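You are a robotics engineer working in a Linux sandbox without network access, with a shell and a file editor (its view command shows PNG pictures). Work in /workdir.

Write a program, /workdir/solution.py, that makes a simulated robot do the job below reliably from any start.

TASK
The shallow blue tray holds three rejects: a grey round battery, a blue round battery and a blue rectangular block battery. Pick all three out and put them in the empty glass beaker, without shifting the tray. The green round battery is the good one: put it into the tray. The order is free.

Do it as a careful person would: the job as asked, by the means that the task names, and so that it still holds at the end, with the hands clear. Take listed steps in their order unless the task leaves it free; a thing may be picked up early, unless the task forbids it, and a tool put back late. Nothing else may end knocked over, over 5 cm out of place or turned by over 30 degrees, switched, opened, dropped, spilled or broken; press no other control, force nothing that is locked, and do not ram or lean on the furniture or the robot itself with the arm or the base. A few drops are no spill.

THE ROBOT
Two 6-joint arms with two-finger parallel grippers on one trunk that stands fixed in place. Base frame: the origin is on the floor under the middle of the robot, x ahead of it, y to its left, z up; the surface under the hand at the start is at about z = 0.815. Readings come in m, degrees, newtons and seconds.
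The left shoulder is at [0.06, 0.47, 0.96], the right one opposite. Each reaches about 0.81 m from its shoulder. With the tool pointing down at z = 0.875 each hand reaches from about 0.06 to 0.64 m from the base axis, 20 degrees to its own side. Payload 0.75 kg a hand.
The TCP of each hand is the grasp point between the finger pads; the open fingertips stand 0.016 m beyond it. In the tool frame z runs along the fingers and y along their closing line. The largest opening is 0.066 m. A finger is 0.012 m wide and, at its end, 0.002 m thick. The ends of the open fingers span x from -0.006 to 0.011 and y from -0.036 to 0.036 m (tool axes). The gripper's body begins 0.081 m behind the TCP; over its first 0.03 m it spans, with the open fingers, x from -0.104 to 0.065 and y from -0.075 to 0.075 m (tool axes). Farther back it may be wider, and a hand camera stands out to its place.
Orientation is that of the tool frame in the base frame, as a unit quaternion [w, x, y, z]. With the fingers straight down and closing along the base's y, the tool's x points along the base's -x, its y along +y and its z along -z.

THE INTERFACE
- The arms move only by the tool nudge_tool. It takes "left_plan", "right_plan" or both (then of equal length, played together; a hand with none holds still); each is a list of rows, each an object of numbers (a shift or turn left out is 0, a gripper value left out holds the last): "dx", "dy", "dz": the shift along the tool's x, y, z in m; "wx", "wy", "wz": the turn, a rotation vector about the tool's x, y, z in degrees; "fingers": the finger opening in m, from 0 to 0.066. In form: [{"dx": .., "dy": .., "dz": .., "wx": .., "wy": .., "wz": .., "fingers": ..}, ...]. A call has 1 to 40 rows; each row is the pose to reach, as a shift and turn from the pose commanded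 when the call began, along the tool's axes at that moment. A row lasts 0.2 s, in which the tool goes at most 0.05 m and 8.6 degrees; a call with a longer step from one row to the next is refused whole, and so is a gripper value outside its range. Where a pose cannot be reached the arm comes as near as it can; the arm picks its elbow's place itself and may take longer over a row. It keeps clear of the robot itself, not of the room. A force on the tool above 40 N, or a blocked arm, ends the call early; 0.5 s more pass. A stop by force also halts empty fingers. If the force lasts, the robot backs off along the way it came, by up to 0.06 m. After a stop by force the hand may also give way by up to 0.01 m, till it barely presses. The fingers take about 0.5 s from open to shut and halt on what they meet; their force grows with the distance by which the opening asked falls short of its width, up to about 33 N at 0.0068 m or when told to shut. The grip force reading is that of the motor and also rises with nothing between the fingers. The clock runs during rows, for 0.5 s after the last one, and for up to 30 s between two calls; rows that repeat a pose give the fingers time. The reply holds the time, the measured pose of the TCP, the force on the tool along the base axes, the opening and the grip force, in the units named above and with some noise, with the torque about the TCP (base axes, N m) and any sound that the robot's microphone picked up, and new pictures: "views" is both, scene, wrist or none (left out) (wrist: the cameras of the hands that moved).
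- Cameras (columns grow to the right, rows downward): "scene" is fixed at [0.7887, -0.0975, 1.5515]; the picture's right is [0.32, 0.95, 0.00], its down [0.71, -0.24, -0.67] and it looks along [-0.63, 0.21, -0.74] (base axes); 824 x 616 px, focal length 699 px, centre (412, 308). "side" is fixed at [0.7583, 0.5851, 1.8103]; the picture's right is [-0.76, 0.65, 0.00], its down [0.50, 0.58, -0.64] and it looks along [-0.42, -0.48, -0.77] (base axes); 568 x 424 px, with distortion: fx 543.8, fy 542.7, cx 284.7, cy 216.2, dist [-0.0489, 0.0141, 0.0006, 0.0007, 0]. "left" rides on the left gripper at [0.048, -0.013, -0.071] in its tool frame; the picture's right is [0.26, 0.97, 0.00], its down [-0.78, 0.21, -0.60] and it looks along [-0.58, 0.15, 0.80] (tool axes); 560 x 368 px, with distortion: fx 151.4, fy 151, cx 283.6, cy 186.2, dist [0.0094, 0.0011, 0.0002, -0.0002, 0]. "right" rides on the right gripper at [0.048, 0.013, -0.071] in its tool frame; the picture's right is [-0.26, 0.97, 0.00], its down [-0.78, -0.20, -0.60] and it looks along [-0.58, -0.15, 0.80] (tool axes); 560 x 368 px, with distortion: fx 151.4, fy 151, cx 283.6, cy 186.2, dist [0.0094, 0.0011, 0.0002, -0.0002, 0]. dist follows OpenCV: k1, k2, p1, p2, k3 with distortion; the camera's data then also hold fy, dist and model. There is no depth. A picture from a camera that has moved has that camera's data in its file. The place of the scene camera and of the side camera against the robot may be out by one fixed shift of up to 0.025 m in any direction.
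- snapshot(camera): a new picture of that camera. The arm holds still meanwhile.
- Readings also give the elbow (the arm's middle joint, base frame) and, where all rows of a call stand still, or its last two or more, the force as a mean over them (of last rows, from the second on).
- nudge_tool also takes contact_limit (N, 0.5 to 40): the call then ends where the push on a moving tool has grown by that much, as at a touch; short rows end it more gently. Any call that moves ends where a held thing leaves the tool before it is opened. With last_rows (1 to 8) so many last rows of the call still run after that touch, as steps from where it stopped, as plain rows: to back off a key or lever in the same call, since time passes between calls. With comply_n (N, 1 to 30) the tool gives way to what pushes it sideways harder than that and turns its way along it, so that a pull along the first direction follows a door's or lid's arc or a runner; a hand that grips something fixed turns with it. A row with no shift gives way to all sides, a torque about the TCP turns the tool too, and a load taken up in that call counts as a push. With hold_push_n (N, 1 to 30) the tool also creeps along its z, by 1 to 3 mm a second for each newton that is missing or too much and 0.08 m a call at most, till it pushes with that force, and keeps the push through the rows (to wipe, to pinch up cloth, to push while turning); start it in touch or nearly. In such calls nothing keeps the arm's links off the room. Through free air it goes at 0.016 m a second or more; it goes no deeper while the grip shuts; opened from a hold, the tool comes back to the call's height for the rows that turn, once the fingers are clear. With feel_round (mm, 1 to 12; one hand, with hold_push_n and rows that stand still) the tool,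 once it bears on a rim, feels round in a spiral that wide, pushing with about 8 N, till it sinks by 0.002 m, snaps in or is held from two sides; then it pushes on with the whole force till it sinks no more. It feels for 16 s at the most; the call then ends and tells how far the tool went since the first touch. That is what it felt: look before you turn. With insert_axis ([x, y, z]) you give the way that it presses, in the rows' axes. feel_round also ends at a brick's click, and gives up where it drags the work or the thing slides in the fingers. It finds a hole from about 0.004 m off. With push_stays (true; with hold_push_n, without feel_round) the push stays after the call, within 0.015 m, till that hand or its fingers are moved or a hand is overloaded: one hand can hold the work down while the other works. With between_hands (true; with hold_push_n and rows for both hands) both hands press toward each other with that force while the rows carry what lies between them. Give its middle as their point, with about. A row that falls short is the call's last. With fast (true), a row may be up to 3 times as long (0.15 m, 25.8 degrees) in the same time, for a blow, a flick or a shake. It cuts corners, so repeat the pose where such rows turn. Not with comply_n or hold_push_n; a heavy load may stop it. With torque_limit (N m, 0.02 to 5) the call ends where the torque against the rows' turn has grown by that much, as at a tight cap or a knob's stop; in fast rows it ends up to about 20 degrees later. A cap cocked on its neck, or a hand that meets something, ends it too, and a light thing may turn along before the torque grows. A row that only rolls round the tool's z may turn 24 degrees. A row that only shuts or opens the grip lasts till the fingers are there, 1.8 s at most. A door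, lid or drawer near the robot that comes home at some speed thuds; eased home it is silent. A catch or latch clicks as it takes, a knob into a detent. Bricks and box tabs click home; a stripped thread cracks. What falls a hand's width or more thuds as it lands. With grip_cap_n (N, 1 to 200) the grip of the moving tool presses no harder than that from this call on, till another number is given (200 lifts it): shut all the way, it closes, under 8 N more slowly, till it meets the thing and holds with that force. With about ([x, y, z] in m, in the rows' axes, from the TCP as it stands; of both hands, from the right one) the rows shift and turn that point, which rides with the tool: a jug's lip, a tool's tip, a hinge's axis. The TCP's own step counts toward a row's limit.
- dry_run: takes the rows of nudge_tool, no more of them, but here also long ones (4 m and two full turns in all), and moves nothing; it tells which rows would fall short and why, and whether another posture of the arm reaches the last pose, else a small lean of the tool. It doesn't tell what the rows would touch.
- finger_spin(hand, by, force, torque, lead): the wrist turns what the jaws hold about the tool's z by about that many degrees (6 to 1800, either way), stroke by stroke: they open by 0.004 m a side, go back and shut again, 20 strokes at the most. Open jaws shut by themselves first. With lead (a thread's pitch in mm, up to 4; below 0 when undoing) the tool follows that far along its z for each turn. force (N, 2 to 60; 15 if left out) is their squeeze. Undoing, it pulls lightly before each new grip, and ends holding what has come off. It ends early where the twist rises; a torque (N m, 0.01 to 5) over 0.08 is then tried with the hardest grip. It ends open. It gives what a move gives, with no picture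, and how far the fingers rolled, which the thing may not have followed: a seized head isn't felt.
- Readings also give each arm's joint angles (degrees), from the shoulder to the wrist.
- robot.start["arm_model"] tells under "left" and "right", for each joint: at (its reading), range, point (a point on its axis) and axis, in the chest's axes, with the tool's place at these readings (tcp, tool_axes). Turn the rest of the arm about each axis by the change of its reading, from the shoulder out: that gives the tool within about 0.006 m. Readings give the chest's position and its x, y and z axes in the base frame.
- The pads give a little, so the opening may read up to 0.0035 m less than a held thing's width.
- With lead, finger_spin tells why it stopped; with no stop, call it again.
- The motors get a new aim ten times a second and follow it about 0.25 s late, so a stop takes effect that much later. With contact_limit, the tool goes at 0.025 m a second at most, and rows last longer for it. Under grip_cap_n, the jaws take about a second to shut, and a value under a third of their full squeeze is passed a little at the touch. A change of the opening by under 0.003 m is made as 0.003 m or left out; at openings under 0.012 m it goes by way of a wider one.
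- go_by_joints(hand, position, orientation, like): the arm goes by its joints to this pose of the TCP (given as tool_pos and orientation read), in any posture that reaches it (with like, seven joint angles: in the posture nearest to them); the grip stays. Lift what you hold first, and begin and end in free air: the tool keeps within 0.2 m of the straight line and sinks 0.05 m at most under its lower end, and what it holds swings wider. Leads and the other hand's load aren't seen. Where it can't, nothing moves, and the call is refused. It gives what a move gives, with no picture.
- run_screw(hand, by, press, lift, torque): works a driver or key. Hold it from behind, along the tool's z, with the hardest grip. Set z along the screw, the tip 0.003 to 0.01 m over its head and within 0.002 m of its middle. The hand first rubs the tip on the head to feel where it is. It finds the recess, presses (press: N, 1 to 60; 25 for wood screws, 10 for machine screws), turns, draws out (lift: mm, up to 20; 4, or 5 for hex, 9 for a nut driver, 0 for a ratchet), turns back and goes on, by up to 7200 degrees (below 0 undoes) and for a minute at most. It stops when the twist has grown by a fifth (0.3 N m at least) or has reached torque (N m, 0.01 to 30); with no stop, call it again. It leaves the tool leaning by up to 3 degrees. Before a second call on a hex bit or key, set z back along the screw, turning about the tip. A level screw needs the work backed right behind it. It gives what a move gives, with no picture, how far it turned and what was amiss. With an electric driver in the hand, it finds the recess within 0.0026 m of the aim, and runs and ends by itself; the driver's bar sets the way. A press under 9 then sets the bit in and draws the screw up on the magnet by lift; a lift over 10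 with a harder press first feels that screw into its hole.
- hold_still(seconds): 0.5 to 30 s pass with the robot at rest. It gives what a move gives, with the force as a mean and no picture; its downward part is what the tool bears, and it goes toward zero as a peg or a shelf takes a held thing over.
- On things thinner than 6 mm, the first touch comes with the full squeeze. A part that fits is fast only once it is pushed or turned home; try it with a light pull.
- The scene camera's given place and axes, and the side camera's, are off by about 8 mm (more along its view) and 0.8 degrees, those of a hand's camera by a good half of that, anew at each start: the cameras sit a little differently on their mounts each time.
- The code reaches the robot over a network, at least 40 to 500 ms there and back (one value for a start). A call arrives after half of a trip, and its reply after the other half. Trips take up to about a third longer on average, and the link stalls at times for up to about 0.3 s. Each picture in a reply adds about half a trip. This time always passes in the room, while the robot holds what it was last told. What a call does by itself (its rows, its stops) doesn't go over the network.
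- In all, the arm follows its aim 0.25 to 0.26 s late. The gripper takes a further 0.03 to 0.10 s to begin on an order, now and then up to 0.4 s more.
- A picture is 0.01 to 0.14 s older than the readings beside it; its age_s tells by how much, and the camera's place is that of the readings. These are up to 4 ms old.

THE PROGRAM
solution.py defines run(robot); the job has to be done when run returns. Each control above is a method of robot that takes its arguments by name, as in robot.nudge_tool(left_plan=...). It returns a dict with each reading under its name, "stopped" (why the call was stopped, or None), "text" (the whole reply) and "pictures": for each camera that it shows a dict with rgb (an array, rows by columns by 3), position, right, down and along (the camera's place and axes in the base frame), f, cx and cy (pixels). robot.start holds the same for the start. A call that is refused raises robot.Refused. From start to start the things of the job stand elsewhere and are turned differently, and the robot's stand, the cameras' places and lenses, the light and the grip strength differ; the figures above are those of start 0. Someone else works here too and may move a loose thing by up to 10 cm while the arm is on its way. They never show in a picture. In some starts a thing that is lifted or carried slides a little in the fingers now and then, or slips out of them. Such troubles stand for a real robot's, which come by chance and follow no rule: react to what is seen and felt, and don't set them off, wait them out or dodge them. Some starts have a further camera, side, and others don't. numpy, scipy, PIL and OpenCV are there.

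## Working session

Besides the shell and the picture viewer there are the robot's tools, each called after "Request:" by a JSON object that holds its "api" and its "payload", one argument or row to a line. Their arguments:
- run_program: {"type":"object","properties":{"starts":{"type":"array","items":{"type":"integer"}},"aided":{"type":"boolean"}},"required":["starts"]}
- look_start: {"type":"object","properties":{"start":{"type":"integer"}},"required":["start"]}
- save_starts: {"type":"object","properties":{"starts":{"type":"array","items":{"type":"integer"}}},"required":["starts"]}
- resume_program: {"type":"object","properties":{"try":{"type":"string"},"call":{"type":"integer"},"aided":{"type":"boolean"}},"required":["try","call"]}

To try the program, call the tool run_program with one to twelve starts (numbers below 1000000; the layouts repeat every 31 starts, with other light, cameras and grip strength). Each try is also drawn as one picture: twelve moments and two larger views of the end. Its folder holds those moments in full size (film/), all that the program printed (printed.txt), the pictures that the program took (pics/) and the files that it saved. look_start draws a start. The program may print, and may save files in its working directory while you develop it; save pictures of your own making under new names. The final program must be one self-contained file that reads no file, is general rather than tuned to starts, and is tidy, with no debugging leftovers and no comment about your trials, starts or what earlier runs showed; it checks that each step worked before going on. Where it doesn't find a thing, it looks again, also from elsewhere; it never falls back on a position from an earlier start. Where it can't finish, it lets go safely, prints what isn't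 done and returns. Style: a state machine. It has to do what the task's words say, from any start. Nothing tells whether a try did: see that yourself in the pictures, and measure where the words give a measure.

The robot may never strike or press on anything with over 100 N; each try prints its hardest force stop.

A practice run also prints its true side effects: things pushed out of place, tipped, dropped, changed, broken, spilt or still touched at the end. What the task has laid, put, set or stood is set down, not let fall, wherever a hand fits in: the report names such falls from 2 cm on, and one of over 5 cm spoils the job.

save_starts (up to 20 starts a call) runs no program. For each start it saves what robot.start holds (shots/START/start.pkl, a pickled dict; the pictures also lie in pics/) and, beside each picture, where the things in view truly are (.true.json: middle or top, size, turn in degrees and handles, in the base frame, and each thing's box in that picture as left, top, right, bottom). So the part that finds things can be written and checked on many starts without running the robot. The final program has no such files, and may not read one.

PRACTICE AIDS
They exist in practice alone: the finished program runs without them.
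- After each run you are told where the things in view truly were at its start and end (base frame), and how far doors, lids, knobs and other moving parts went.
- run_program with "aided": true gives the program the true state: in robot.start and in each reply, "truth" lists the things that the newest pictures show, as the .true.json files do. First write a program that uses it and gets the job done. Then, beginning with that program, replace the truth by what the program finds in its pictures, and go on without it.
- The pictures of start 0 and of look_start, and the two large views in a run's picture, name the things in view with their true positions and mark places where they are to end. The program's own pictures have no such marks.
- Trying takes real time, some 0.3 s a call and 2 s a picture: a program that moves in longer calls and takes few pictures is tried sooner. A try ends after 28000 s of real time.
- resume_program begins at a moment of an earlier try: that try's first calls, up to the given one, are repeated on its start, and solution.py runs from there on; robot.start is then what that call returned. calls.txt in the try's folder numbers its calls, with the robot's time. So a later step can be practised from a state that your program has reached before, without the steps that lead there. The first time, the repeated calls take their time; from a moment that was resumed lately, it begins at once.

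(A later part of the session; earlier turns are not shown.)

Request:
{"api": "run_program", "payload": {
  "starts": [112,113,114,115,116,117,118,119,120,121,122,123],
  "aided": true
}}

```text
start 112: the program ran to its end; ended at 283 s after 130 calls; force stops 0; side effects: none; picture: runs/030_start112/film.png
truly, at the start (base frame, m): block battery middle [0.499, 0.087, 0.843], turned 0.0 degrees; lab beaker middle [0.295, -0.055, 0.862], turned 146.0 degrees; rechargeable battery middle [0.49, 0.016, 0.826], turned 0.0 degrees; rechargeable battery middle [0.49, 0.048, 0.826], turned 0.0 degrees; rechargeable battery middle [0.393, -0.04, 0.822], turned -162.0 degrees; battery tray top [0.49, 0.05, 0.818], turned -90.0 degrees; battery tray middle [0.49, 0.05, 0.824], turned -90.0 degrees; cross screwdriver middle [0.55, -0.18, 0.83], turned -84.0 degrees; tester spring contact middle [0.571, 0.157, 0.841], slid to -0.0 (shut 0.0, open 0.004); battery tester middle [0.62, 0.15, 0.829], turned -98.0 degrees
truly, at the end (base frame, m): block battery middle [0.292, -0.056, 0.843], turned -43.0 degrees; lab beaker middle [0.295, -0.055, 0.862], turned 146.0 degrees; rechargeable battery middle [0.285, -0.061, 0.871], turned -52.0 degrees; rechargeable battery middle [0.491, 0.065, 0.826], turned -46.0 degrees; battery tray top [0.49, 0.052, 0.818], turned -90.0 degrees; spray bottle trigger middle [0.64, -0.473, 1.04], turned to -0.0 degrees (shut 0.0, open 20.0); kitchen scale tare button middle [0.564, 0.465, 0.834], slid to -0.0 (shut 0.0, open 0.002); spray bottle middle [0.627, -0.439, 0.95], turned 110.0 degrees; plywood offcut middle [0.57, 0.41, 0.818], turned -40.0 degrees; music kit middle [0.359, -0.734, 0.827], turned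 -90.0 degrees
truly, parts that move: tester spring contact slides from 0 (shut) to 4 (open) mm: -0 at the start, -0 to -0 on the way, -0 at the end; kitchen scale tare button slides from 0 (shut) to 2 (open) mm: -0 at the start, -0 to -0 on the way, -0 at the end; spray bottle trigger turns from 0 (shut) to 20 (open) degrees: -0 at the start, -0 to -0 on the way, -0 at the end; test key slides from 0 (shut) to 2 (open) mm: -0 at the start, -0 to -0 on the way, -0 at the end; right spring contact slides from 0 (shut) to 4 (open) mm: -0 at the start, -0 to -0 on the way, -0 at the end; charger switch turns from -12 (shut) to 12 (open) degrees: -12 at the start, -12 to -12 on the way, -12 at the end
Done: the three rejects are in the beaker and the green battery is in the tray.

start 113: the program ran to its end; ended at 275 s after 127 calls; force stops 0; side effects: none; picture: runs/030_start113/film.png
truly, at the start (base frame, m): block battery middle [0.499, 0.087, 0.843], turned 0.0 degrees; lab beaker middle [0.348, 0.103, 0.862], turned 130.0 degrees; rechargeable battery middle [0.49, 0.016, 0.826], turned 0.0 degrees; rechargeable battery middle [0.49, 0.048, 0.826], turned 0.0 degrees; rechargeable battery middle [0.28, -0.08, 0.822], turned 100.0 degrees; battery tray top [0.49, 0.05, 0.818], turned -90.0 degrees; battery tray middle [0.49, 0.05, 0.824], turned -90.0 degrees; cross screwdriver middle [0.55, -0.18, 0.83], turned -84.0 degrees; tester spring contact middle [0.571, 0.157, 0.841], slid to -0.0 (shut 0.0, open 0.004)
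truly, at the end (base frame, m): block battery middle [0.344, 0.104, 0.843], turned -72.0 degrees; lab beaker middle [0.345, 0.108, 0.862], turned 131.0 degrees; rechargeable battery middle [0.343, 0.105, 0.874], turned 14.0 degrees; rechargeable battery middle [0.341, 0.121, 0.87], turned 12.0 degrees; rechargeable battery middle [0.483, 0.05, 0.826], turned 121.0 degrees; battery tray top [0.49, 0.052, 0.818], turned -90.0 degrees; spray bottle trigger middle [0.64, -0.473, 1.04], turned to -0.0 degrees (shut 0.0, open 20.0); kitchen scale tare button middle [0.564, 0.465, 0.834], slid to -0.0 (shut 0.0, open 0.002); plywood offcut middle [0.57, 0.41, 0.818], turned -40.0 degrees; spray bottle middle [0.627, -0.439, 0.95], turned 110.0 degrees; music kit middle [0.359, -0.734, 0.827], turned -90.0 degrees
truly, parts that move: tester spring contact slides from 0 (shut) to 4 (open) mm: -0 at the start, -0 to -0 on the way, -0 at the end; kitchen scale tare button slides from 0 (shut) to 2 (open) mm: -0 at the start, -0 to -0 on the way, -0 at the end; spray bottle trigger turns from 0 (shut) to 20 (open) degrees: -0 at the start, -0 to -0 on the way, -0 at the end; test key slides from 0 (shut) to 2 (open) mm: -0 at the start, -0 to -0 on the way, -0 at the end; right spring contact slides from 0 (shut) to 4 (open) mm: -0 at the start, -0 to -0 on the way, -0 at the end; left spring contact slides from 0 (shut) to 4 (open) mm: -0 at the start, -0 to -0 on the way, -0 at the end; charger switch turns from -12 (shut) to 12 (open) degrees: -12 at the start, -12 to -12 on the way, -12 at the end
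Done: the three rejects are in the beaker and the green battery is in the tray.

start 114: the program ran to its end; ended at 281 s after 130 calls; force stops 0; side effects: none; picture: runs/030_start114/film.png
truly, at the start (base frame, m): block battery middle [0.499, -0.013, 0.843], turned 0.0 degrees; lab beaker middle [0.284, -0.079, 0.862], turned -104.0 degrees; rechargeable battery middle [0.49, -0.084, 0.826], turned 0.0 degrees; rechargeable battery middle [0.49, -0.052, 0.826], turned 0.0 degrees; rechargeable battery middle [0.42, -0.08, 0.822], turned 101.0 degrees; battery tray top [0.49, -0.05, 0.818], turned -90.0 degrees; battery tray middle [0.49, -0.05, 0.824], turned -90.0 degrees; cross screwdriver middle [0.55, -0.28, 0.83], turned -84.0 degrees; tester spring contact middle [0.571, 0.057, 0.841], slid to -0.0 (shut 0.0, open 0.004); battery tester middle [0.62, 0.05, 0.829], turned -98.0 degrees; test key middle [0.642, 0.047, 0.844], slid to -0.0 (shut 0.0, open 0.002)
truly, at the end (base frame, m): lab beaker middle [0.288, -0.085, 0.862], turned -104.0 degrees; rechargeable battery middle [0.284, -0.091, 0.874], turned 23.0 degrees; rechargeable battery middle [0.483, -0.037, 0.826], turned 121.0 degrees; battery tray top [0.49, -0.051, 0.818], turned -90.0 degrees; kitchen scale tare button middle [0.564, 0.365, 0.834], slid to -0.0 (shut 0.0, open 0.002); spray bottle trigger middle [0.64, -0.573, 1.04], turned to -0.0 degrees (shut 0.0, open 20.0); cross screwdriver middle [0.55, -0.28, 0.83], turned -84.0 degrees; spray bottle middle [0.627, -0.539, 0.95], turned 110.0 degrees; plywood offcut middle [0.57, 0.31, 0.818], turned -40.0 degrees
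truly, parts that move: tester spring contact slides from 0 (shut) to 4 (open) mm: -0 at the start, -0 to -0 on the way, -0 at the end; test key slides from 0 (shut) to 2 (open) mm: -0 at the start, -0 to -0 on the way, -0 at the end; kitchen scale tare button slides from 0 (shut) to 2 (open) mm: -0 at the start, -0 to -0 on the way, -0 at the end; spray bottle trigger turns from 0 (shut) to 20 (open) degrees: -0 at the start, -0 to -0 on the way, -0 at the end; right spring contact slides from 0 (shut) to 4 (open) mm: -0 at the start, -0 to -0 on the way, -0 at the end; left spring contact slides from 0 (shut) to 4 (open) mm: -0 at the start, -0 to -0 on the way, -0 at the end; charger switch turns from -12 (shut) to 12 (open) degrees: -12 at the start, -12 to -12 on the way, -12 at the end
Done: the three rejects are in the beaker and the green battery is in the tray.

start 115: the program ran to its end; ended at 286 s after 137 calls; force stops 0; side effects: none; picture: runs/030_start115/film.png
truly, at the start (base frame, m): block battery middle [0.499, 0.037, 0.843], turned 0.0 degrees; lab beaker middle [0.319, 0.066, 0.862], turned 3.0 degrees; rechargeable battery middle [0.49, -0.034, 0.826], turned 0.0 degrees; rechargeable battery middle [0.49, -0.002, 0.826], turned 0.0 degrees; rechargeable battery middle [0.319, -0.09, 0.822], turned 113.0 degrees; battery tray top [0.49, 0.0, 0.818], turned -90.0 degrees; battery tray middle [0.49, 0.0, 0.824], turned -90.0 degrees; tester spring contact middle [0.571, 0.107, 0.841], slid to -0.0 (shut 0.0, open 0.004); cross screwdriver middle [0.55, -0.23, 0.83], turned -84.0 degrees; battery tester middle [0.62, 0.1, 0.829], turned -98.0 degrees; test key middle [0.642, 0.097, 0.844], slid to -0.0 (shut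 0.0, open 0.002)
truly, at the end (base frame, m): block battery middle [0.315, 0.082, 0.843], turned -58.0 degrees; lab beaker middle [0.318, 0.067, 0.862], turned 2.0 degrees; rechargeable battery middle [0.313, 0.058, 0.826], turned -32.0 degrees; rechargeable battery middle [0.483, 0.017, 0.826], turned 117.0 degrees; battery tray top [0.49, 0.0, 0.818], turned -90.0 degrees; spray bottle trigger middle [0.64, -0.523, 1.04], turned to -0.0 degrees (shut 0.0, open 20.0); kitchen scale tare button middle [0.564, 0.415, 0.834], slid to -0.0 (shut 0.0, open 0.002); spray bottle middle [0.627, -0.489, 0.95], turned 110.0 degrees; plywood offcut middle [0.57, 0.36, 0.818], turned -40.0 degrees; cross screwdriver middle [0.55, -0.23, 0.83], turned -84.0 degrees
truly, parts that move: tester spring contact slides from 0 (shut) to 4 (open) mm: -0 at the start, -0 to -0 on the way, -0 at the end; test key slides from 0 (shut) to 2 (open) mm: -0 at the start, -0 to -0 on the way, -0 at the end; kitchen scale tare button slides from 0 (shut) to 2 (open) mm: -0 at the start, -0 to -0 on the way, -0 at the end; spray bottle trigger turns from 0 (shut) to 20 (open) degrees: -0 at the start, -0 to -0 on the way, -0 at the end; right spring contact slides from 0 (shut) to 4 (open) mm: -0 at the start, -0 to -0 on the way, -0 at the end; left spring contact slides from 0 (shut) to 4 (open) mm: -0 at the start, -0 to -0 on the way, -0 at the end; charger switch turns from -12 (shut) to 12 (open) degrees: -12 at the start, -12 to -12 on the way, -12 at the end
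Done: the three rejects are in the beaker and the green battery is in the tray.

start 116: the program ran to its end; ended at 272 s after 150 calls; force stops 0; side effects: none; picture: runs/030_start116/film.png
truly, at the start (base frame, m): block battery middle [0.499, 0.087, 0.843], turned 0.0 degrees; lab beaker middle [0.32, 0.042, 0.862], turned 154.0 degrees; rechargeable battery middle [0.49, 0.016, 0.826], turned 0.0 degrees; rechargeable battery middle [0.49, 0.048, 0.826], turned 0.0 degrees; rechargeable battery middle [0.384, -0.136, 0.822], turned 174.0 degrees; battery tray top [0.49, 0.05, 0.818], turned -90.0 degrees; battery tray middle [0.49, 0.05, 0.824], turned -90.0 degrees; cross screwdriver middle [0.55, -0.18, 0.83], turned -84.0 degrees; battery tester middle [0.62, 0.15, 0.829], turned -98.0 degrees; test key middle [0.642, 0.147, 0.844], slid to -0.0 (shut 0.0, open 0.002)
truly, at the end (base frame, m): lab beaker middle [0.316, 0.049, 0.862], turned 154.0 degrees; rechargeable battery middle [0.309, 0.038, 0.844], turned 45.0 degrees; rechargeable battery middle [0.306, 0.059, 0.844], turned 7.0 degrees; rechargeable battery middle [0.491, 0.047, 0.826], turned -48.0 degrees; battery tray top [0.49, 0.049, 0.818], turned -90.0 degrees; spray bottle trigger middle [0.64, -0.473, 1.04], turned to -0.0 degrees (shut 0.0, open 20.0); kitchen scale tare button middle [0.564, 0.465, 0.834], slid to -0.0 (shut 0.0, open 0.002); spray bottle middle [0.627, -0.439, 0.95], turned 110.0 degrees; plywood offcut middle [0.57, 0.41, 0.818], turned -40.0 degrees; music kit middle [0.359, -0.734, 0.827], turned -90.0 degrees
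truly, parts that move: test key slides from 0 (shut) to 2 (open) mm: -0 at the start, -0 to -0 on the way, -0 at the end; kitchen scale tare button slides from 0 (shut) to 2 (open) mm: -0 at the start, -0 to -0 on the way, -0 at the end; spray bottle trigger turns from 0 (shut) to 20 (open) degrees: -0 at the start, -0 to -0 on the way, -0 at the end; charger switch turns from -12 (shut) to 12 (open) degrees: -12 at the start, -12 to -12 on the way, -12 at the end; tester spring contact slides from 0 (shut) to 4 (open) mm: -0 at the start, -0 to -0 on the way, -0 at the end
Setback: the green battery is no longer where it was
Done: the three rejects are in the beaker and the green battery is in the tray.

start 117: the program ran to its end; ended at 253 s after 129 calls; force stops 0; side effects: none; picture: runs/030_start117/film.png
truly, at the start (base frame, m): block battery middle [0.549, 0.037, 0.843], turned 0.0 degrees; lab beaker middle [0.338, 0.063, 0.862], turned 178.0 degrees; rechargeable battery middle [0.54, -0.034, 0.826], turned 0.0 degrees; rechargeable battery middle [0.54, -0.002, 0.826], turned 0.0 degrees; rechargeable battery middle [0.41, -0.272, 0.822], turned -73.0 degrees; battery tray top [0.54, 0.0, 0.818], turned -90.0 degrees; battery tray middle [0.54, 0.0, 0.824], turned -90.0 degrees; cross screwdriver middle [0.6, -0.23, 0.83], turned -84.0 degrees
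truly, at the end (base frame, m): block battery middle [0.332, 0.07, 0.843], turned -94.0 degrees; lab beaker middle [0.34, 0.064, 0.862], turned 179.0 degrees; rechargeable battery middle [0.348, 0.064, 0.826], turned 87.0 degrees; rechargeable battery middle [0.362, 0.063, 0.844], turned -168.0 degrees; rechargeable battery middle [0.535, 0.0, 0.826], turned -133.0 degrees; battery tray top [0.54, -0.001, 0.818], turned -90.0 degrees; kitchen scale tare button middle [0.614, 0.415, 0.834], slid to -0.0 (shut 0.0, open 0.002); spray bottle trigger middle [0.69, -0.523, 1.04], turned to -0.0 degrees (shut 0.0, open 20.0); plywood offcut middle [0.62, 0.36, 0.818], turned -40.0 degrees; spray bottle middle [0.677, -0.489, 0.95], turned 110.0 degrees
truly, parts that move: kitchen scale tare button slides from 0 (shut) to 2 (open) mm: -0 at the start, -0 to -0 on the way, -0 at the end; spray bottle trigger turns from 0 (shut) to 20 (open) degrees: -0 at the start, -0 to -0 on the way, -0 at the end; test key slides from 0 (shut) to 2 (open) mm: -0 at the start, -0 to -0 on the way, -0 at the end; tester spring contact slides from 0 (shut) to 4 (open) mm: -0 at the start, -0 to -0 on the way, -0 at the end; charger switch turns from -12 (shut) to 12 (open) degrees: -12 at the start, -12 to -12 on the way, -12 at the end; right spring contact slides from 0 (shut) to 4 (open) mm: -0 at the start, -0 to -0 on the way, -0 at the end
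Done: the three rejects are in the beaker and the green battery is in the tray.

start 118: the program ran to its end; ended at 275 s after 131 calls; force stops 0; side effects: none; picture: runs/030_start118/film.png
truly, at the start (base frame, m): block battery middle [0.549, 0.137, 0.843], turned 0.0 degrees; lab beaker middle [0.342, 0.03, 0.862], turned -116.0 degrees; rechargeable battery middle [0.54, 0.066, 0.826], turned 0.0 degrees; rechargeable battery middle [0.54, 0.098, 0.826], turned 0.0 degrees; rechargeable battery middle [0.542, -0.037, 0.822], turned -77.0 degrees; battery tray top [0.54, 0.1, 0.818], turned -90.0 degrees; battery tray middle [0.54, 0.1, 0.824], turned -90.0 degrees; tester spring contact middle [0.621, 0.207, 0.841], slid to -0.0 (shut 0.0, open 0.004); cross screwdriver middle [0.6, -0.13, 0.83], turned -84.0 degrees; battery tester middle [0.67, 0.2, 0.829], turned -98.0 degrees; test key middle [0.692, 0.197, 0.844], slid to -0.0 (shut 0.0, open 0.002); plywood offcut middle [0.62, 0.46, 0.818], turned -40.0 degrees
truly, at the end (base frame, m): block battery middle [0.341, 0.02, 0.843], turned -71.0 degrees; lab beaker middle [0.341, 0.037, 0.862], turned -114.0 degrees; rechargeable battery middle [0.335, 0.053, 0.843], turned -166.0 degrees; rechargeable battery middle [0.538, 0.102, 0.826], turned -12.0 degrees; battery tray top [0.54, 0.098, 0.818], turned -90.0 degrees; music kit middle [0.409, -0.684, 0.827], turned -90.0 degrees; spray bottle trigger middle [0.69, -0.423, 1.04], turned to -0.0 degrees (shut 0.0, open 20.0); kitchen scale tare button middle [0.614, 0.515, 0.834], slid to -0.0 (shut 0.0, open 0.002); plywood offcut middle [0.62, 0.46, 0.818], turned -40.0 degrees; spray bottle middle [0.677, -0.389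, 0.95], turned 110.0 degrees
truly, parts that move: tester spring contact slides from 0 (shut) to 4 (open) mm: -0 at the start, -0 to -0 on the way, -0 at the end; test key slides from 0 (shut) to 2 (open) mm: -0 at the start, -0 to -0 on the way, -0 at the end; kitchen scale tare button slides from 0 (shut) to 2 (open) mm: -0 at the start, -0 to -0 on the way, -0 at the end; spray bottle trigger turns from 0 (shut) to 20 (open) degrees: -0 at the start, -0 to -0 on the way, -0 at the end; right spring contact slides from 0 (shut) to 4 (open) mm: -0 at the start, -0 to -0 on the way, -0 at the end; left spring contact slides from 0 (shut) to 4 (open) mm: -0 at the start, -0 to -0 on the way, -0 at the end; charger switch turns from -12 (shut) to 12 (open) degrees: -12 at the start, -12 to -12 on the way, -12 at the end
Done: the three rejects are in the beaker and the green battery is in the tray.

start 119: the program ran to its end; ended at 273 s after 133 calls; force stops 0; side effects: none; picture: runs/030_start119/film.png
truly, at the start (base frame, m): block battery middle [0.549, -0.013, 0.843], turned 0.0 degrees; lab beaker middle [0.427, -0.101, 0.862], turned 27.0 degrees; rechargeable battery middle [0.54, -0.084, 0.826], turned 0.0 degrees; rechargeable battery middle [0.54, -0.052, 0.826], turned 0.0 degrees; rechargeable battery middle [0.375, -0.322, 0.822], turned 138.0 degrees; battery tray top [0.54, -0.05, 0.818], turned -90.0 degrees; bead cup middle [0.66, 0.72, 0.858], turned -90.0 degrees; index card middle [0.42, 0.92, 0.816], turned -90.0 degrees; battery tray middle [0.54, -0.05, 0.824], turned -90.0 degrees; cross screwdriver middle [0.6, -0.28, 0.83], turned -84.0 degrees
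truly, at the end (base frame, m): block battery middle [0.423, -0.113, 0.843], turned 71.0 degrees; lab beaker middle [0.429, -0.101, 0.862], turned 26.0 degrees; rechargeable battery middle [0.44, -0.094, 0.839], turned -58.0 degrees; rechargeable battery middle [0.436, -0.094, 0.826], turned -45.0 degrees; rechargeable battery middle [0.551, -0.063, 0.826], turned -136.0 degrees; battery tray top [0.54, -0.049, 0.818], turned -90.0 degrees; kitchen scale tare button middle [0.614, 0.365, 0.834], slid to -0.0 (shut 0.0, open 0.002); spray bottle trigger middle [0.69, -0.573, 1.04], turned to -0.0 degrees (shut 0.0, open 20.0); plywood offcut middle [0.62, 0.31, 0.818], turned -40.0 degrees; cross screwdriver middle [0.6, -0.28, 0.83], turned -84.0 degrees
truly, parts that move: kitchen scale tare button slides from 0 (shut) to 2 (open) mm: -0 at the start, -0 to -0 on the way, -0 at the end; spray bottle trigger turns from 0 (shut) to 20 (open) degrees: -0 at the start, -0 to -0 on the way, -0 at the end; tester spring contact slides from 0 (shut) to 4 (open) mm: -0 at the start, -0 to -0 on the way, -0 at the end; test key slides from 0 (shut) to 2 (open) mm: -0 at the start, -0 to -0 on the way, -0 at the end; right spring contact slides from 0 (shut) to 4 (open) mm: -0 at the start, -0 to -0 on the way, -0 at the end; left spring contact slides from 0 (shut) to 4 (open) mm: -0 at the start, -0 to -0 on the way, -0 at the end
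Done: the three rejects are in the beaker and the green battery is in the tray.

start 120: the program ran to its end; ended at 260 s after 136 calls; force stops 0; side effects: none; picture: runs/030_start120/film.png
truly, at the start (base frame, m): block battery middle [0.549, 0.087, 0.843], turned 0.0 degrees; lab beaker middle [0.344, 0.074, 0.862], turned 133.0 degrees; rechargeable battery middle [0.54, 0.016, 0.826], turned 0.0 degrees; rechargeable battery middle [0.54, 0.048, 0.826], turned 0.0 degrees; rechargeable battery middle [0.51, -0.055, 0.822], turned 34.0 degrees; battery tray top [0.54, 0.05, 0.818], turned -90.0 degrees; battery tray middle [0.54, 0.05, 0.824], turned -90.0 degrees; tester spring contact middle [0.621, 0.157, 0.841], slid to -0.0 (shut 0.0, open 0.004); cross screwdriver middle [0.6, -0.18, 0.83], turned -84.0 degrees
truly, at the end (base frame, m): block battery middle [0.336, 0.079, 0.843], turned -36.0 degrees; lab beaker middle [0.344, 0.065, 0.862], turned 130.0 degrees; rechargeable battery middle [0.538, 0.029, 0.826], turned 52.0 degrees; battery tray top [0.54, 0.049, 0.818], turned -90.0 degrees; spray bottle trigger middle [0.69, -0.473, 1.04], turned to -0.0 degrees (shut 0.0, open 20.0); music kit middle [0.409, -0.734, 0.827], turned -90.0 degrees; kitchen scale tare button middle [0.614, 0.465, 0.834], slid to -0.0 (shut 0.0, open 0.002); spray bottle middle [0.677, -0.439, 0.95], turned 110.0 degrees; plywood offcut middle [0.62, 0.41, 0.818], turned -40.0 degrees
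truly, parts that move: tester spring contact slides from 0 (shut) to 4 (open) mm: -0 at the start, -0 to -0 on the way, -0 at the end; kitchen scale tare button slides from 0 (shut) to 2 (open) mm: -0 at the start, -0 to -0 on the way, -0 at the end; spray bottle trigger turns from 0 (shut) to 20 (open) degrees: -0 at the start, -0 to -0 on the way, -0 at the end; test key slides from 0 (shut) to 2 (open) mm: -0 at the start, -0 to -0 on the way, -0 at the end; charger switch turns from -12 (shut) to 12 (open) degrees: -12 at the start, -12 to -12 on the way, -12 at the end
Done: the three rejects are in the beaker and the green battery is in the tray.

start 121: the program ran to its end; ended at 268 s after 135 calls; force stops 0; side effects: none; picture: runs/030_start121/film.png
truly, at the start (base frame, m): block battery middle [0.549, 0.037, 0.843], turned 0.0 degrees; lab beaker middle [0.379, 0.029, 0.862], turned 125.0 degrees; rechargeable battery middle [0.54, -0.034, 0.826], turned 0.0 degrees; rechargeable battery middle [0.54, -0.002, 0.826], turned 0.0 degrees; rechargeable battery middle [0.416, -0.055, 0.822], turned -169.0 degrees; battery tray top [0.54, 0.0, 0.818], turned -90.0 degrees; battery tray middle [0.54, 0.0, 0.824], turned -90.0 degrees; tester spring contact middle [0.621, 0.107, 0.841], slid to -0.0 (shut 0.0, open 0.004)
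truly, at the end (base frame, m): block battery middle [0.371, 0.03, 0.828], turned 18.0 degrees; lab beaker middle [0.379, 0.032, 0.862], turned 125.0 degrees; rechargeable battery middle [0.37, 0.04, 0.843], turned 54.0 degrees; rechargeable battery middle [0.392, 0.032, 0.837], turned 89.0 degrees; rechargeable battery middle [0.531, -0.003, 0.826], turned -135.0 degrees; battery tray top [0.54, 0.001, 0.818], turned -90.0 degrees; kitchen scale tare button middle [0.614, 0.415, 0.834], slid to -0.0 (shut 0.0, open 0.002); spray bottle trigger middle [0.69, -0.523, 1.04], turned to -0.0 degrees (shut 0.0, open 20.0); plywood offcut middle [0.62, 0.36, 0.818], turned -40.0 degrees; spray bottle middle [0.677, -0.489, 0.95], turned 110.0 degrees
truly, parts that move: tester spring contact slides from 0 (shut) to 4 (open) mm: -0 at the start, -0 to -0 on the way, -0 at the end; kitchen scale tare button slides from 0 (shut) to 2 (open) mm: -0 at the start, -0 to -0 on the way, -0 at the end; spray bottle trigger turns from 0 (shut) to 20 (open) degrees: -0 at the start, -0 to -0 on the way, -0 at the end; test key slides from 0 (shut) to 2 (open) mm: -0 at the start, -0 to -0 on the way, -0 at the end; right spring contact slides from 0 (shut) to 4 (open) mm: -0 at the start, -0 to -0 on the way, -0 at the end; left spring contact slides from 0 (shut) to 4 (open) mm: -0 at the start, -0 to -0 on the way, -0 at the end; charger switch turns from -12 (shut) to 12 (open) degrees: -12 at the start, -12 to -12 on the way, -12 at the end
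Done: the three rejects are in the beaker and the green battery is in the tray.

start 122: the program ran to its end; ended at 255 s after 133 calls; force stops 0; side effects: none; picture: runs/030_start122/film.png
truly, at the start (base frame, m): block battery middle [0.499, 0.087, 0.843], turned 0.0 degrees; lab beaker middle [0.282, 0.152, 0.862], turned 75.0 degrees; rechargeable battery middle [0.49, 0.016, 0.826], turned 0.0 degrees; rechargeable battery middle [0.49, 0.048, 0.826], turned 0.0 degrees; rechargeable battery middle [0.421, -0.053, 0.822], turned 33.0 degrees; battery tray top [0.49, 0.05, 0.818], turned -90.0 degrees; tester spring contact middle [0.571, 0.157, 0.841], slid to -0.0 (shut 0.0, open 0.004); battery tray middle [0.49, 0.05, 0.824], turned -90.0 degrees; cross screwdriver middle [0.55, -0.18, 0.83], turned -84.0 degrees; plywood offcut middle [0.57, 0.41, 0.818], turned -40.0 degrees; battery tester middle [0.62, 0.15, 0.829], turned -98.0 degrees; test key middle [0.642, 0.147, 0.844], slid to -0.0 (shut 0.0, open 0.002); right spring contact middle [0.661, 0.282, 0.841], slid to -0.0 (shut 0.0, open 0.004); kitchen scale tare button middle [0.564, 0.465, 0.834], slid to -0.0 (shut 0.0, open 0.002); left spring contact middle [0.661, 0.318, 0.841], slid to -0.0 (shut 0.0, open 0.004)
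truly, at the end (base frame, m): lab beaker middle [0.28, 0.156, 0.862], turned 78.0 degrees; rechargeable battery middle [0.481, 0.034, 0.826], turned 44.0 degrees; battery tray top [0.49, 0.049, 0.818], turned -90.0 degrees; spray bottle trigger middle [0.64, -0.473, 1.04], turned to -0.0 degrees (shut 0.0, open 20.0); kitchen scale tare button middle [0.564, 0.465, 0.834], slid to -0.0 (shut 0.0, open 0.002); spray bottle middle [0.627, -0.439, 0.95], turned 110.0 degrees; plywood offcut middle [0.57, 0.41, 0.818], turned -40.0 degrees; music kit middle [0.359, -0.734, 0.827], turned -90.0 degrees
truly, parts that move: tester spring contact slides from 0 (shut) to 4 (open) mm: -0 at the start, -0 to -0 on the way, -0 at the end; test key slides from 0 (shut) to 2 (open) mm: -0 at the start, -0 to -0 on the way, -0 at the end; right spring contact slides from 0 (shut) to 4 (open) mm: -0 at the start, -0 to -0 on the way, -0 at the end; kitchen scale tare button slides from 0 (shut) to 2 (open) mm: -0 at the start, -0 to -0 on the way, -0 at the end; left spring contact slides from 0 (shut) to 4 (open) mm: -0 at the start, -0 to -0 on the way, -0 at the end; spray bottle trigger turns from 0 (shut) to 20 (open) degrees: -0 at the start, -0 to -0 on the way, -0 at the end; charger switch turns from -12 (shut) to 12 (open) degrees: -12 at the start, -12 to -12 on the way, -12 at the end
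Done: the three rejects are in the beaker and the green battery is in the tray.

start 123: the program ran to its end; ended at 225 s after 123 calls; force stops 0; side effects: none; picture: runs/030_start123/film.png
truly, at the start (base frame, m): block battery middle [0.549, 0.137, 0.843], turned 0.0 degrees; lab beaker middle [0.34, 0.173, 0.862], turned -26.0 degrees; rechargeable battery middle [0.54, 0.066, 0.826], turned 0.0 degrees; rechargeable battery middle [0.54, 0.098, 0.826], turned 0.0 degrees; rechargeable battery middle [0.423, -0.203, 0.822], turned -80.0 degrees; battery tray top [0.54, 0.1, 0.818], turned -90.0 degrees; battery tray middle [0.54, 0.1, 0.824], turned -90.0 degrees; tester spring contact middle [0.621, 0.207, 0.841], slid to -0.0 (shut 0.0, open 0.004); cross screwdriver middle [0.6, -0.13, 0.83], turned -84.0 degrees
truly, at the end (base frame, m): lab beaker middle [0.338, 0.177, 0.862], turned -25.0 degrees; rechargeable battery middle [0.319, 0.181, 0.861], turned -137.0 degrees; rechargeable battery middle [0.529, 0.074, 0.826], turned -136.0 degrees; battery tray top [0.54, 0.102, 0.818], turned -90.0 degrees; music kit middle [0.409, -0.684, 0.827], turned -90.0 degrees; spray bottle trigger middle [0.69, -0.423, 1.04], turned to -0.0 degrees (shut 0.0, open 20.0); kitchen scale tare button middle [0.614, 0.515, 0.834], slid to -0.0 (shut 0.0, open 0.002); plywood offcut middle [0.62, 0.46, 0.818], turned -40.0 degrees; spray bottle middle [0.677, -0.389, 0.95], turned 110.0 degrees
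truly, parts that move: tester spring contact slides from 0 (shut) to 4 (open) mm: -0 at the start, -0 to -0 on the way, -0 at the end; kitchen scale tare button slides from 0 (shut) to 2 (open) mm: -0 at the start, -0 to -0 on the way, -0 at the end; spray bottle trigger turns from 0 (shut) to 20 (open) degrees: -0 at the start, -0 to -0 on the way, -0 at the end; test key slides from 0 (shut) to 2 (open) mm: -0 at the start, -0 to -0 on the way, -0 at the end; right spring contact slides from 0 (shut) to 4 (open) mm: -0 at the start, -0 to -0 on the way, -0 at the end; left spring contact slides from 0 (shut) to 4 (open) mm: -0 at the start, -0 to -0 on the way, -0 at the end; charger switch turns from -12 (shut) to 12 (open) degrees: -12 at the start, -12 to -12 on the way, -12 at the end
Done: the three rejects are in the beaker and the green battery is in the tray.
```

```bash
cd /workdir/dev; python rep.py 030; python t28.py 030
```

```text
030_start112 131 | l:block 2.0/12/0, l:blue 2.5/12/0, l:grey 2.9/24/0, l:green 3.1/12/10 | drops 0.9/10 1.3/10 1.3/10 0.3/6
      tray@84[0. 2. 0.]
030_start113 128 | l:block 1.9/12/0, l:blue 2.5/18/0, l:grey 2.8/24/0, l:green 0.9/12/0 | drops 0.7/10 1.3/0 1.2/0 0.1/10
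      tray@49[0. 1. 0.] tray@76[0. 1. 0.] beaker@35[-4.  4.  0.]
030_start114 131 | r:block 2.7/30/0, r:blue 2.4/18/0, r:grey 2.1/6/0, l:green 5.9/30/0 | drops 0.9/10 0.9/0 1.1/10 0.3/28
      tray@54[ 0. -1.  0.] beaker@37[ 3. -6.  0.]
030_start115 138 | l:block 2.3/24/0, l:blue 3.0/30/0, r:grey 3.8/18/0, l:green 1.4/18/0 | drops 0.8/10 1.0/0 1.9/10 0.9/15
      tray@51[0. 1. 0.] tray@78[ 0. -1.  0.] stops 117:3.2 restate@29
030_start116 151 | l:block 2.1/12/0, l:blue 2.5/18/0, l:grey 3.0/30/0, r:green 2.5/30/0, l:green 1.5/24/0 | drops 0.7/10 1.3/0 1.0/0 0.0/18
      tray@83[ 0. -1.  0.] beaker@42[-4.  7.  0.]
       [107] Setback: the green battery is no longer where it was
030_start117 130 | l:block 3.7/36/0, l:blue 4.4/36/-5, r:grey 4.6/30/5, r:green 2.7/30/0 | drops 0.9/10 0.8/0 2.4/20 0.2/30
      tray@51[ 0. -1.  0.] beaker@36[2. 2. 1.] stops restate@57
030_start118 132 | l:block 2.1/12/0, l:blue 2.7/18/0, l:grey 2.8/24/0, l:green 5.8/36/5 | drops 0.8/0 1.3/0 1.2/0 0.1/35
      tray@51[ 0. -1.  0.] tray@76[ 0. -1.  0.] beaker@37[-2.  7.  1.] stops restate@117
030_start119 134 | r:block 5.6/30/5, r:blue 12.3/16/-15, r:grey 7.6/8/-5, r:green 5.2/18/0 | drops 0.6/10 1.1/0 1.7/0 4.2/18
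      tray@84[0. 1. 0.]
030_start120 137 | l:block 2.2/24/0, l:blue 3.0/30/0, l:grey 3.6/30/-5, r:green 3.6/36/0 | drops 0.7/10 0.9/0 0.7/0 0.3/37
      tray@53[ 0. -1.  0.] beaker@36[ 0. -4.  0.] beaker@92[ 0. -5. -1.] stops 117:3.6
030_start121 136 | l:block 4.2/30/-5, l:blue 5.8/31/-10, r:grey 5.4/30/0, r:green 5.3/31/10 | drops 0.6/10 0.7/0 2.1/20 0.1/29
      tray@52[0. 1. 0.] beaker@38[0. 3. 0.] stops 116:4.2 restate@29 restate@57 restate@132
030_start122 134 | l:block 2.0/12/0, l:blue 2.2/12/0, l:grey 2.7/24/0, r:green 1.8/24/0 | drops 0.5/10 1.2/0 1.2/0 0.8/22
      tray@46[0. 1. 0.] tray@72[ 0. -2.  0.] beaker@34[-3.  4.  0.] stops restate@77
030_start123 124 | l:block 1.9/12/0, l:blue 2.4/12/0, l:grey 2.7/24/0, r:green 8.5/30/0 | drops 0.8/0 1.2/0 1.2/0 6.1/37
      tray@46[0. 1. 0.] tray@73[0. 1. 0.] beaker@33[-2.  4.  0.] stops 107:2.4
GRASP 24
  left -9 -1.2 0 n>1.5mm sink/close/lift [0 0 0] max [0. 0. 0.] failed 0
  left -1.2 -0.5 4 n>1.5mm sink/close/lift [0 0 0] max [0. 1. 0.] failed 0
  left -0.5 0.3 7 n>1.5mm sink/close/lift [0 0 0] max [0. 1. 0.] failed 0
  left 0.3 1 7 n>1.5mm sink/close/lift [0 0 0] max [0. 1. 0.] failed 0
  left 1 1.7 6 n>1.5mm sink/close/lift [0 2 0] max [0. 2. 0.] failed 0
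  left 1.7 20 0 n>1.5mm sink/close/lift [0 0 0] max [0. 0. 0.] failed 0
RELEASE 12
  left -9 -1.2 0 n>1.5mm sink/close/lift [0 0 0] max [0. 0. 0.] failed 0
  left -1.2 -0.5 0 n>1.5mm sink/close/lift [0 0 0] max [0. 0. 0.] failed 0
  left -0.5 0.3 1 n>1.5mm sink/close/lift [0 0 0] max [0. 0. 0.] failed 0
  left 0.3 1 4 n>1.5mm sink/close/lift [0 0 0] max [0. 0. 0.] failed 0
  left 1 1.7 7 n>1.5mm sink/close/lift [0 0 0] max [0. 0. 0.] failed 0
  left 1.7 20 0 n>1.5mm sink/close/lift [0 0 0] max [0. 0. 0.] failed 0
[('030_112', 'G', 1.1, 0, 2, 0, 'l'), ('030_122', 'G', 1.5, 0, 2, 0, 'l')]
```

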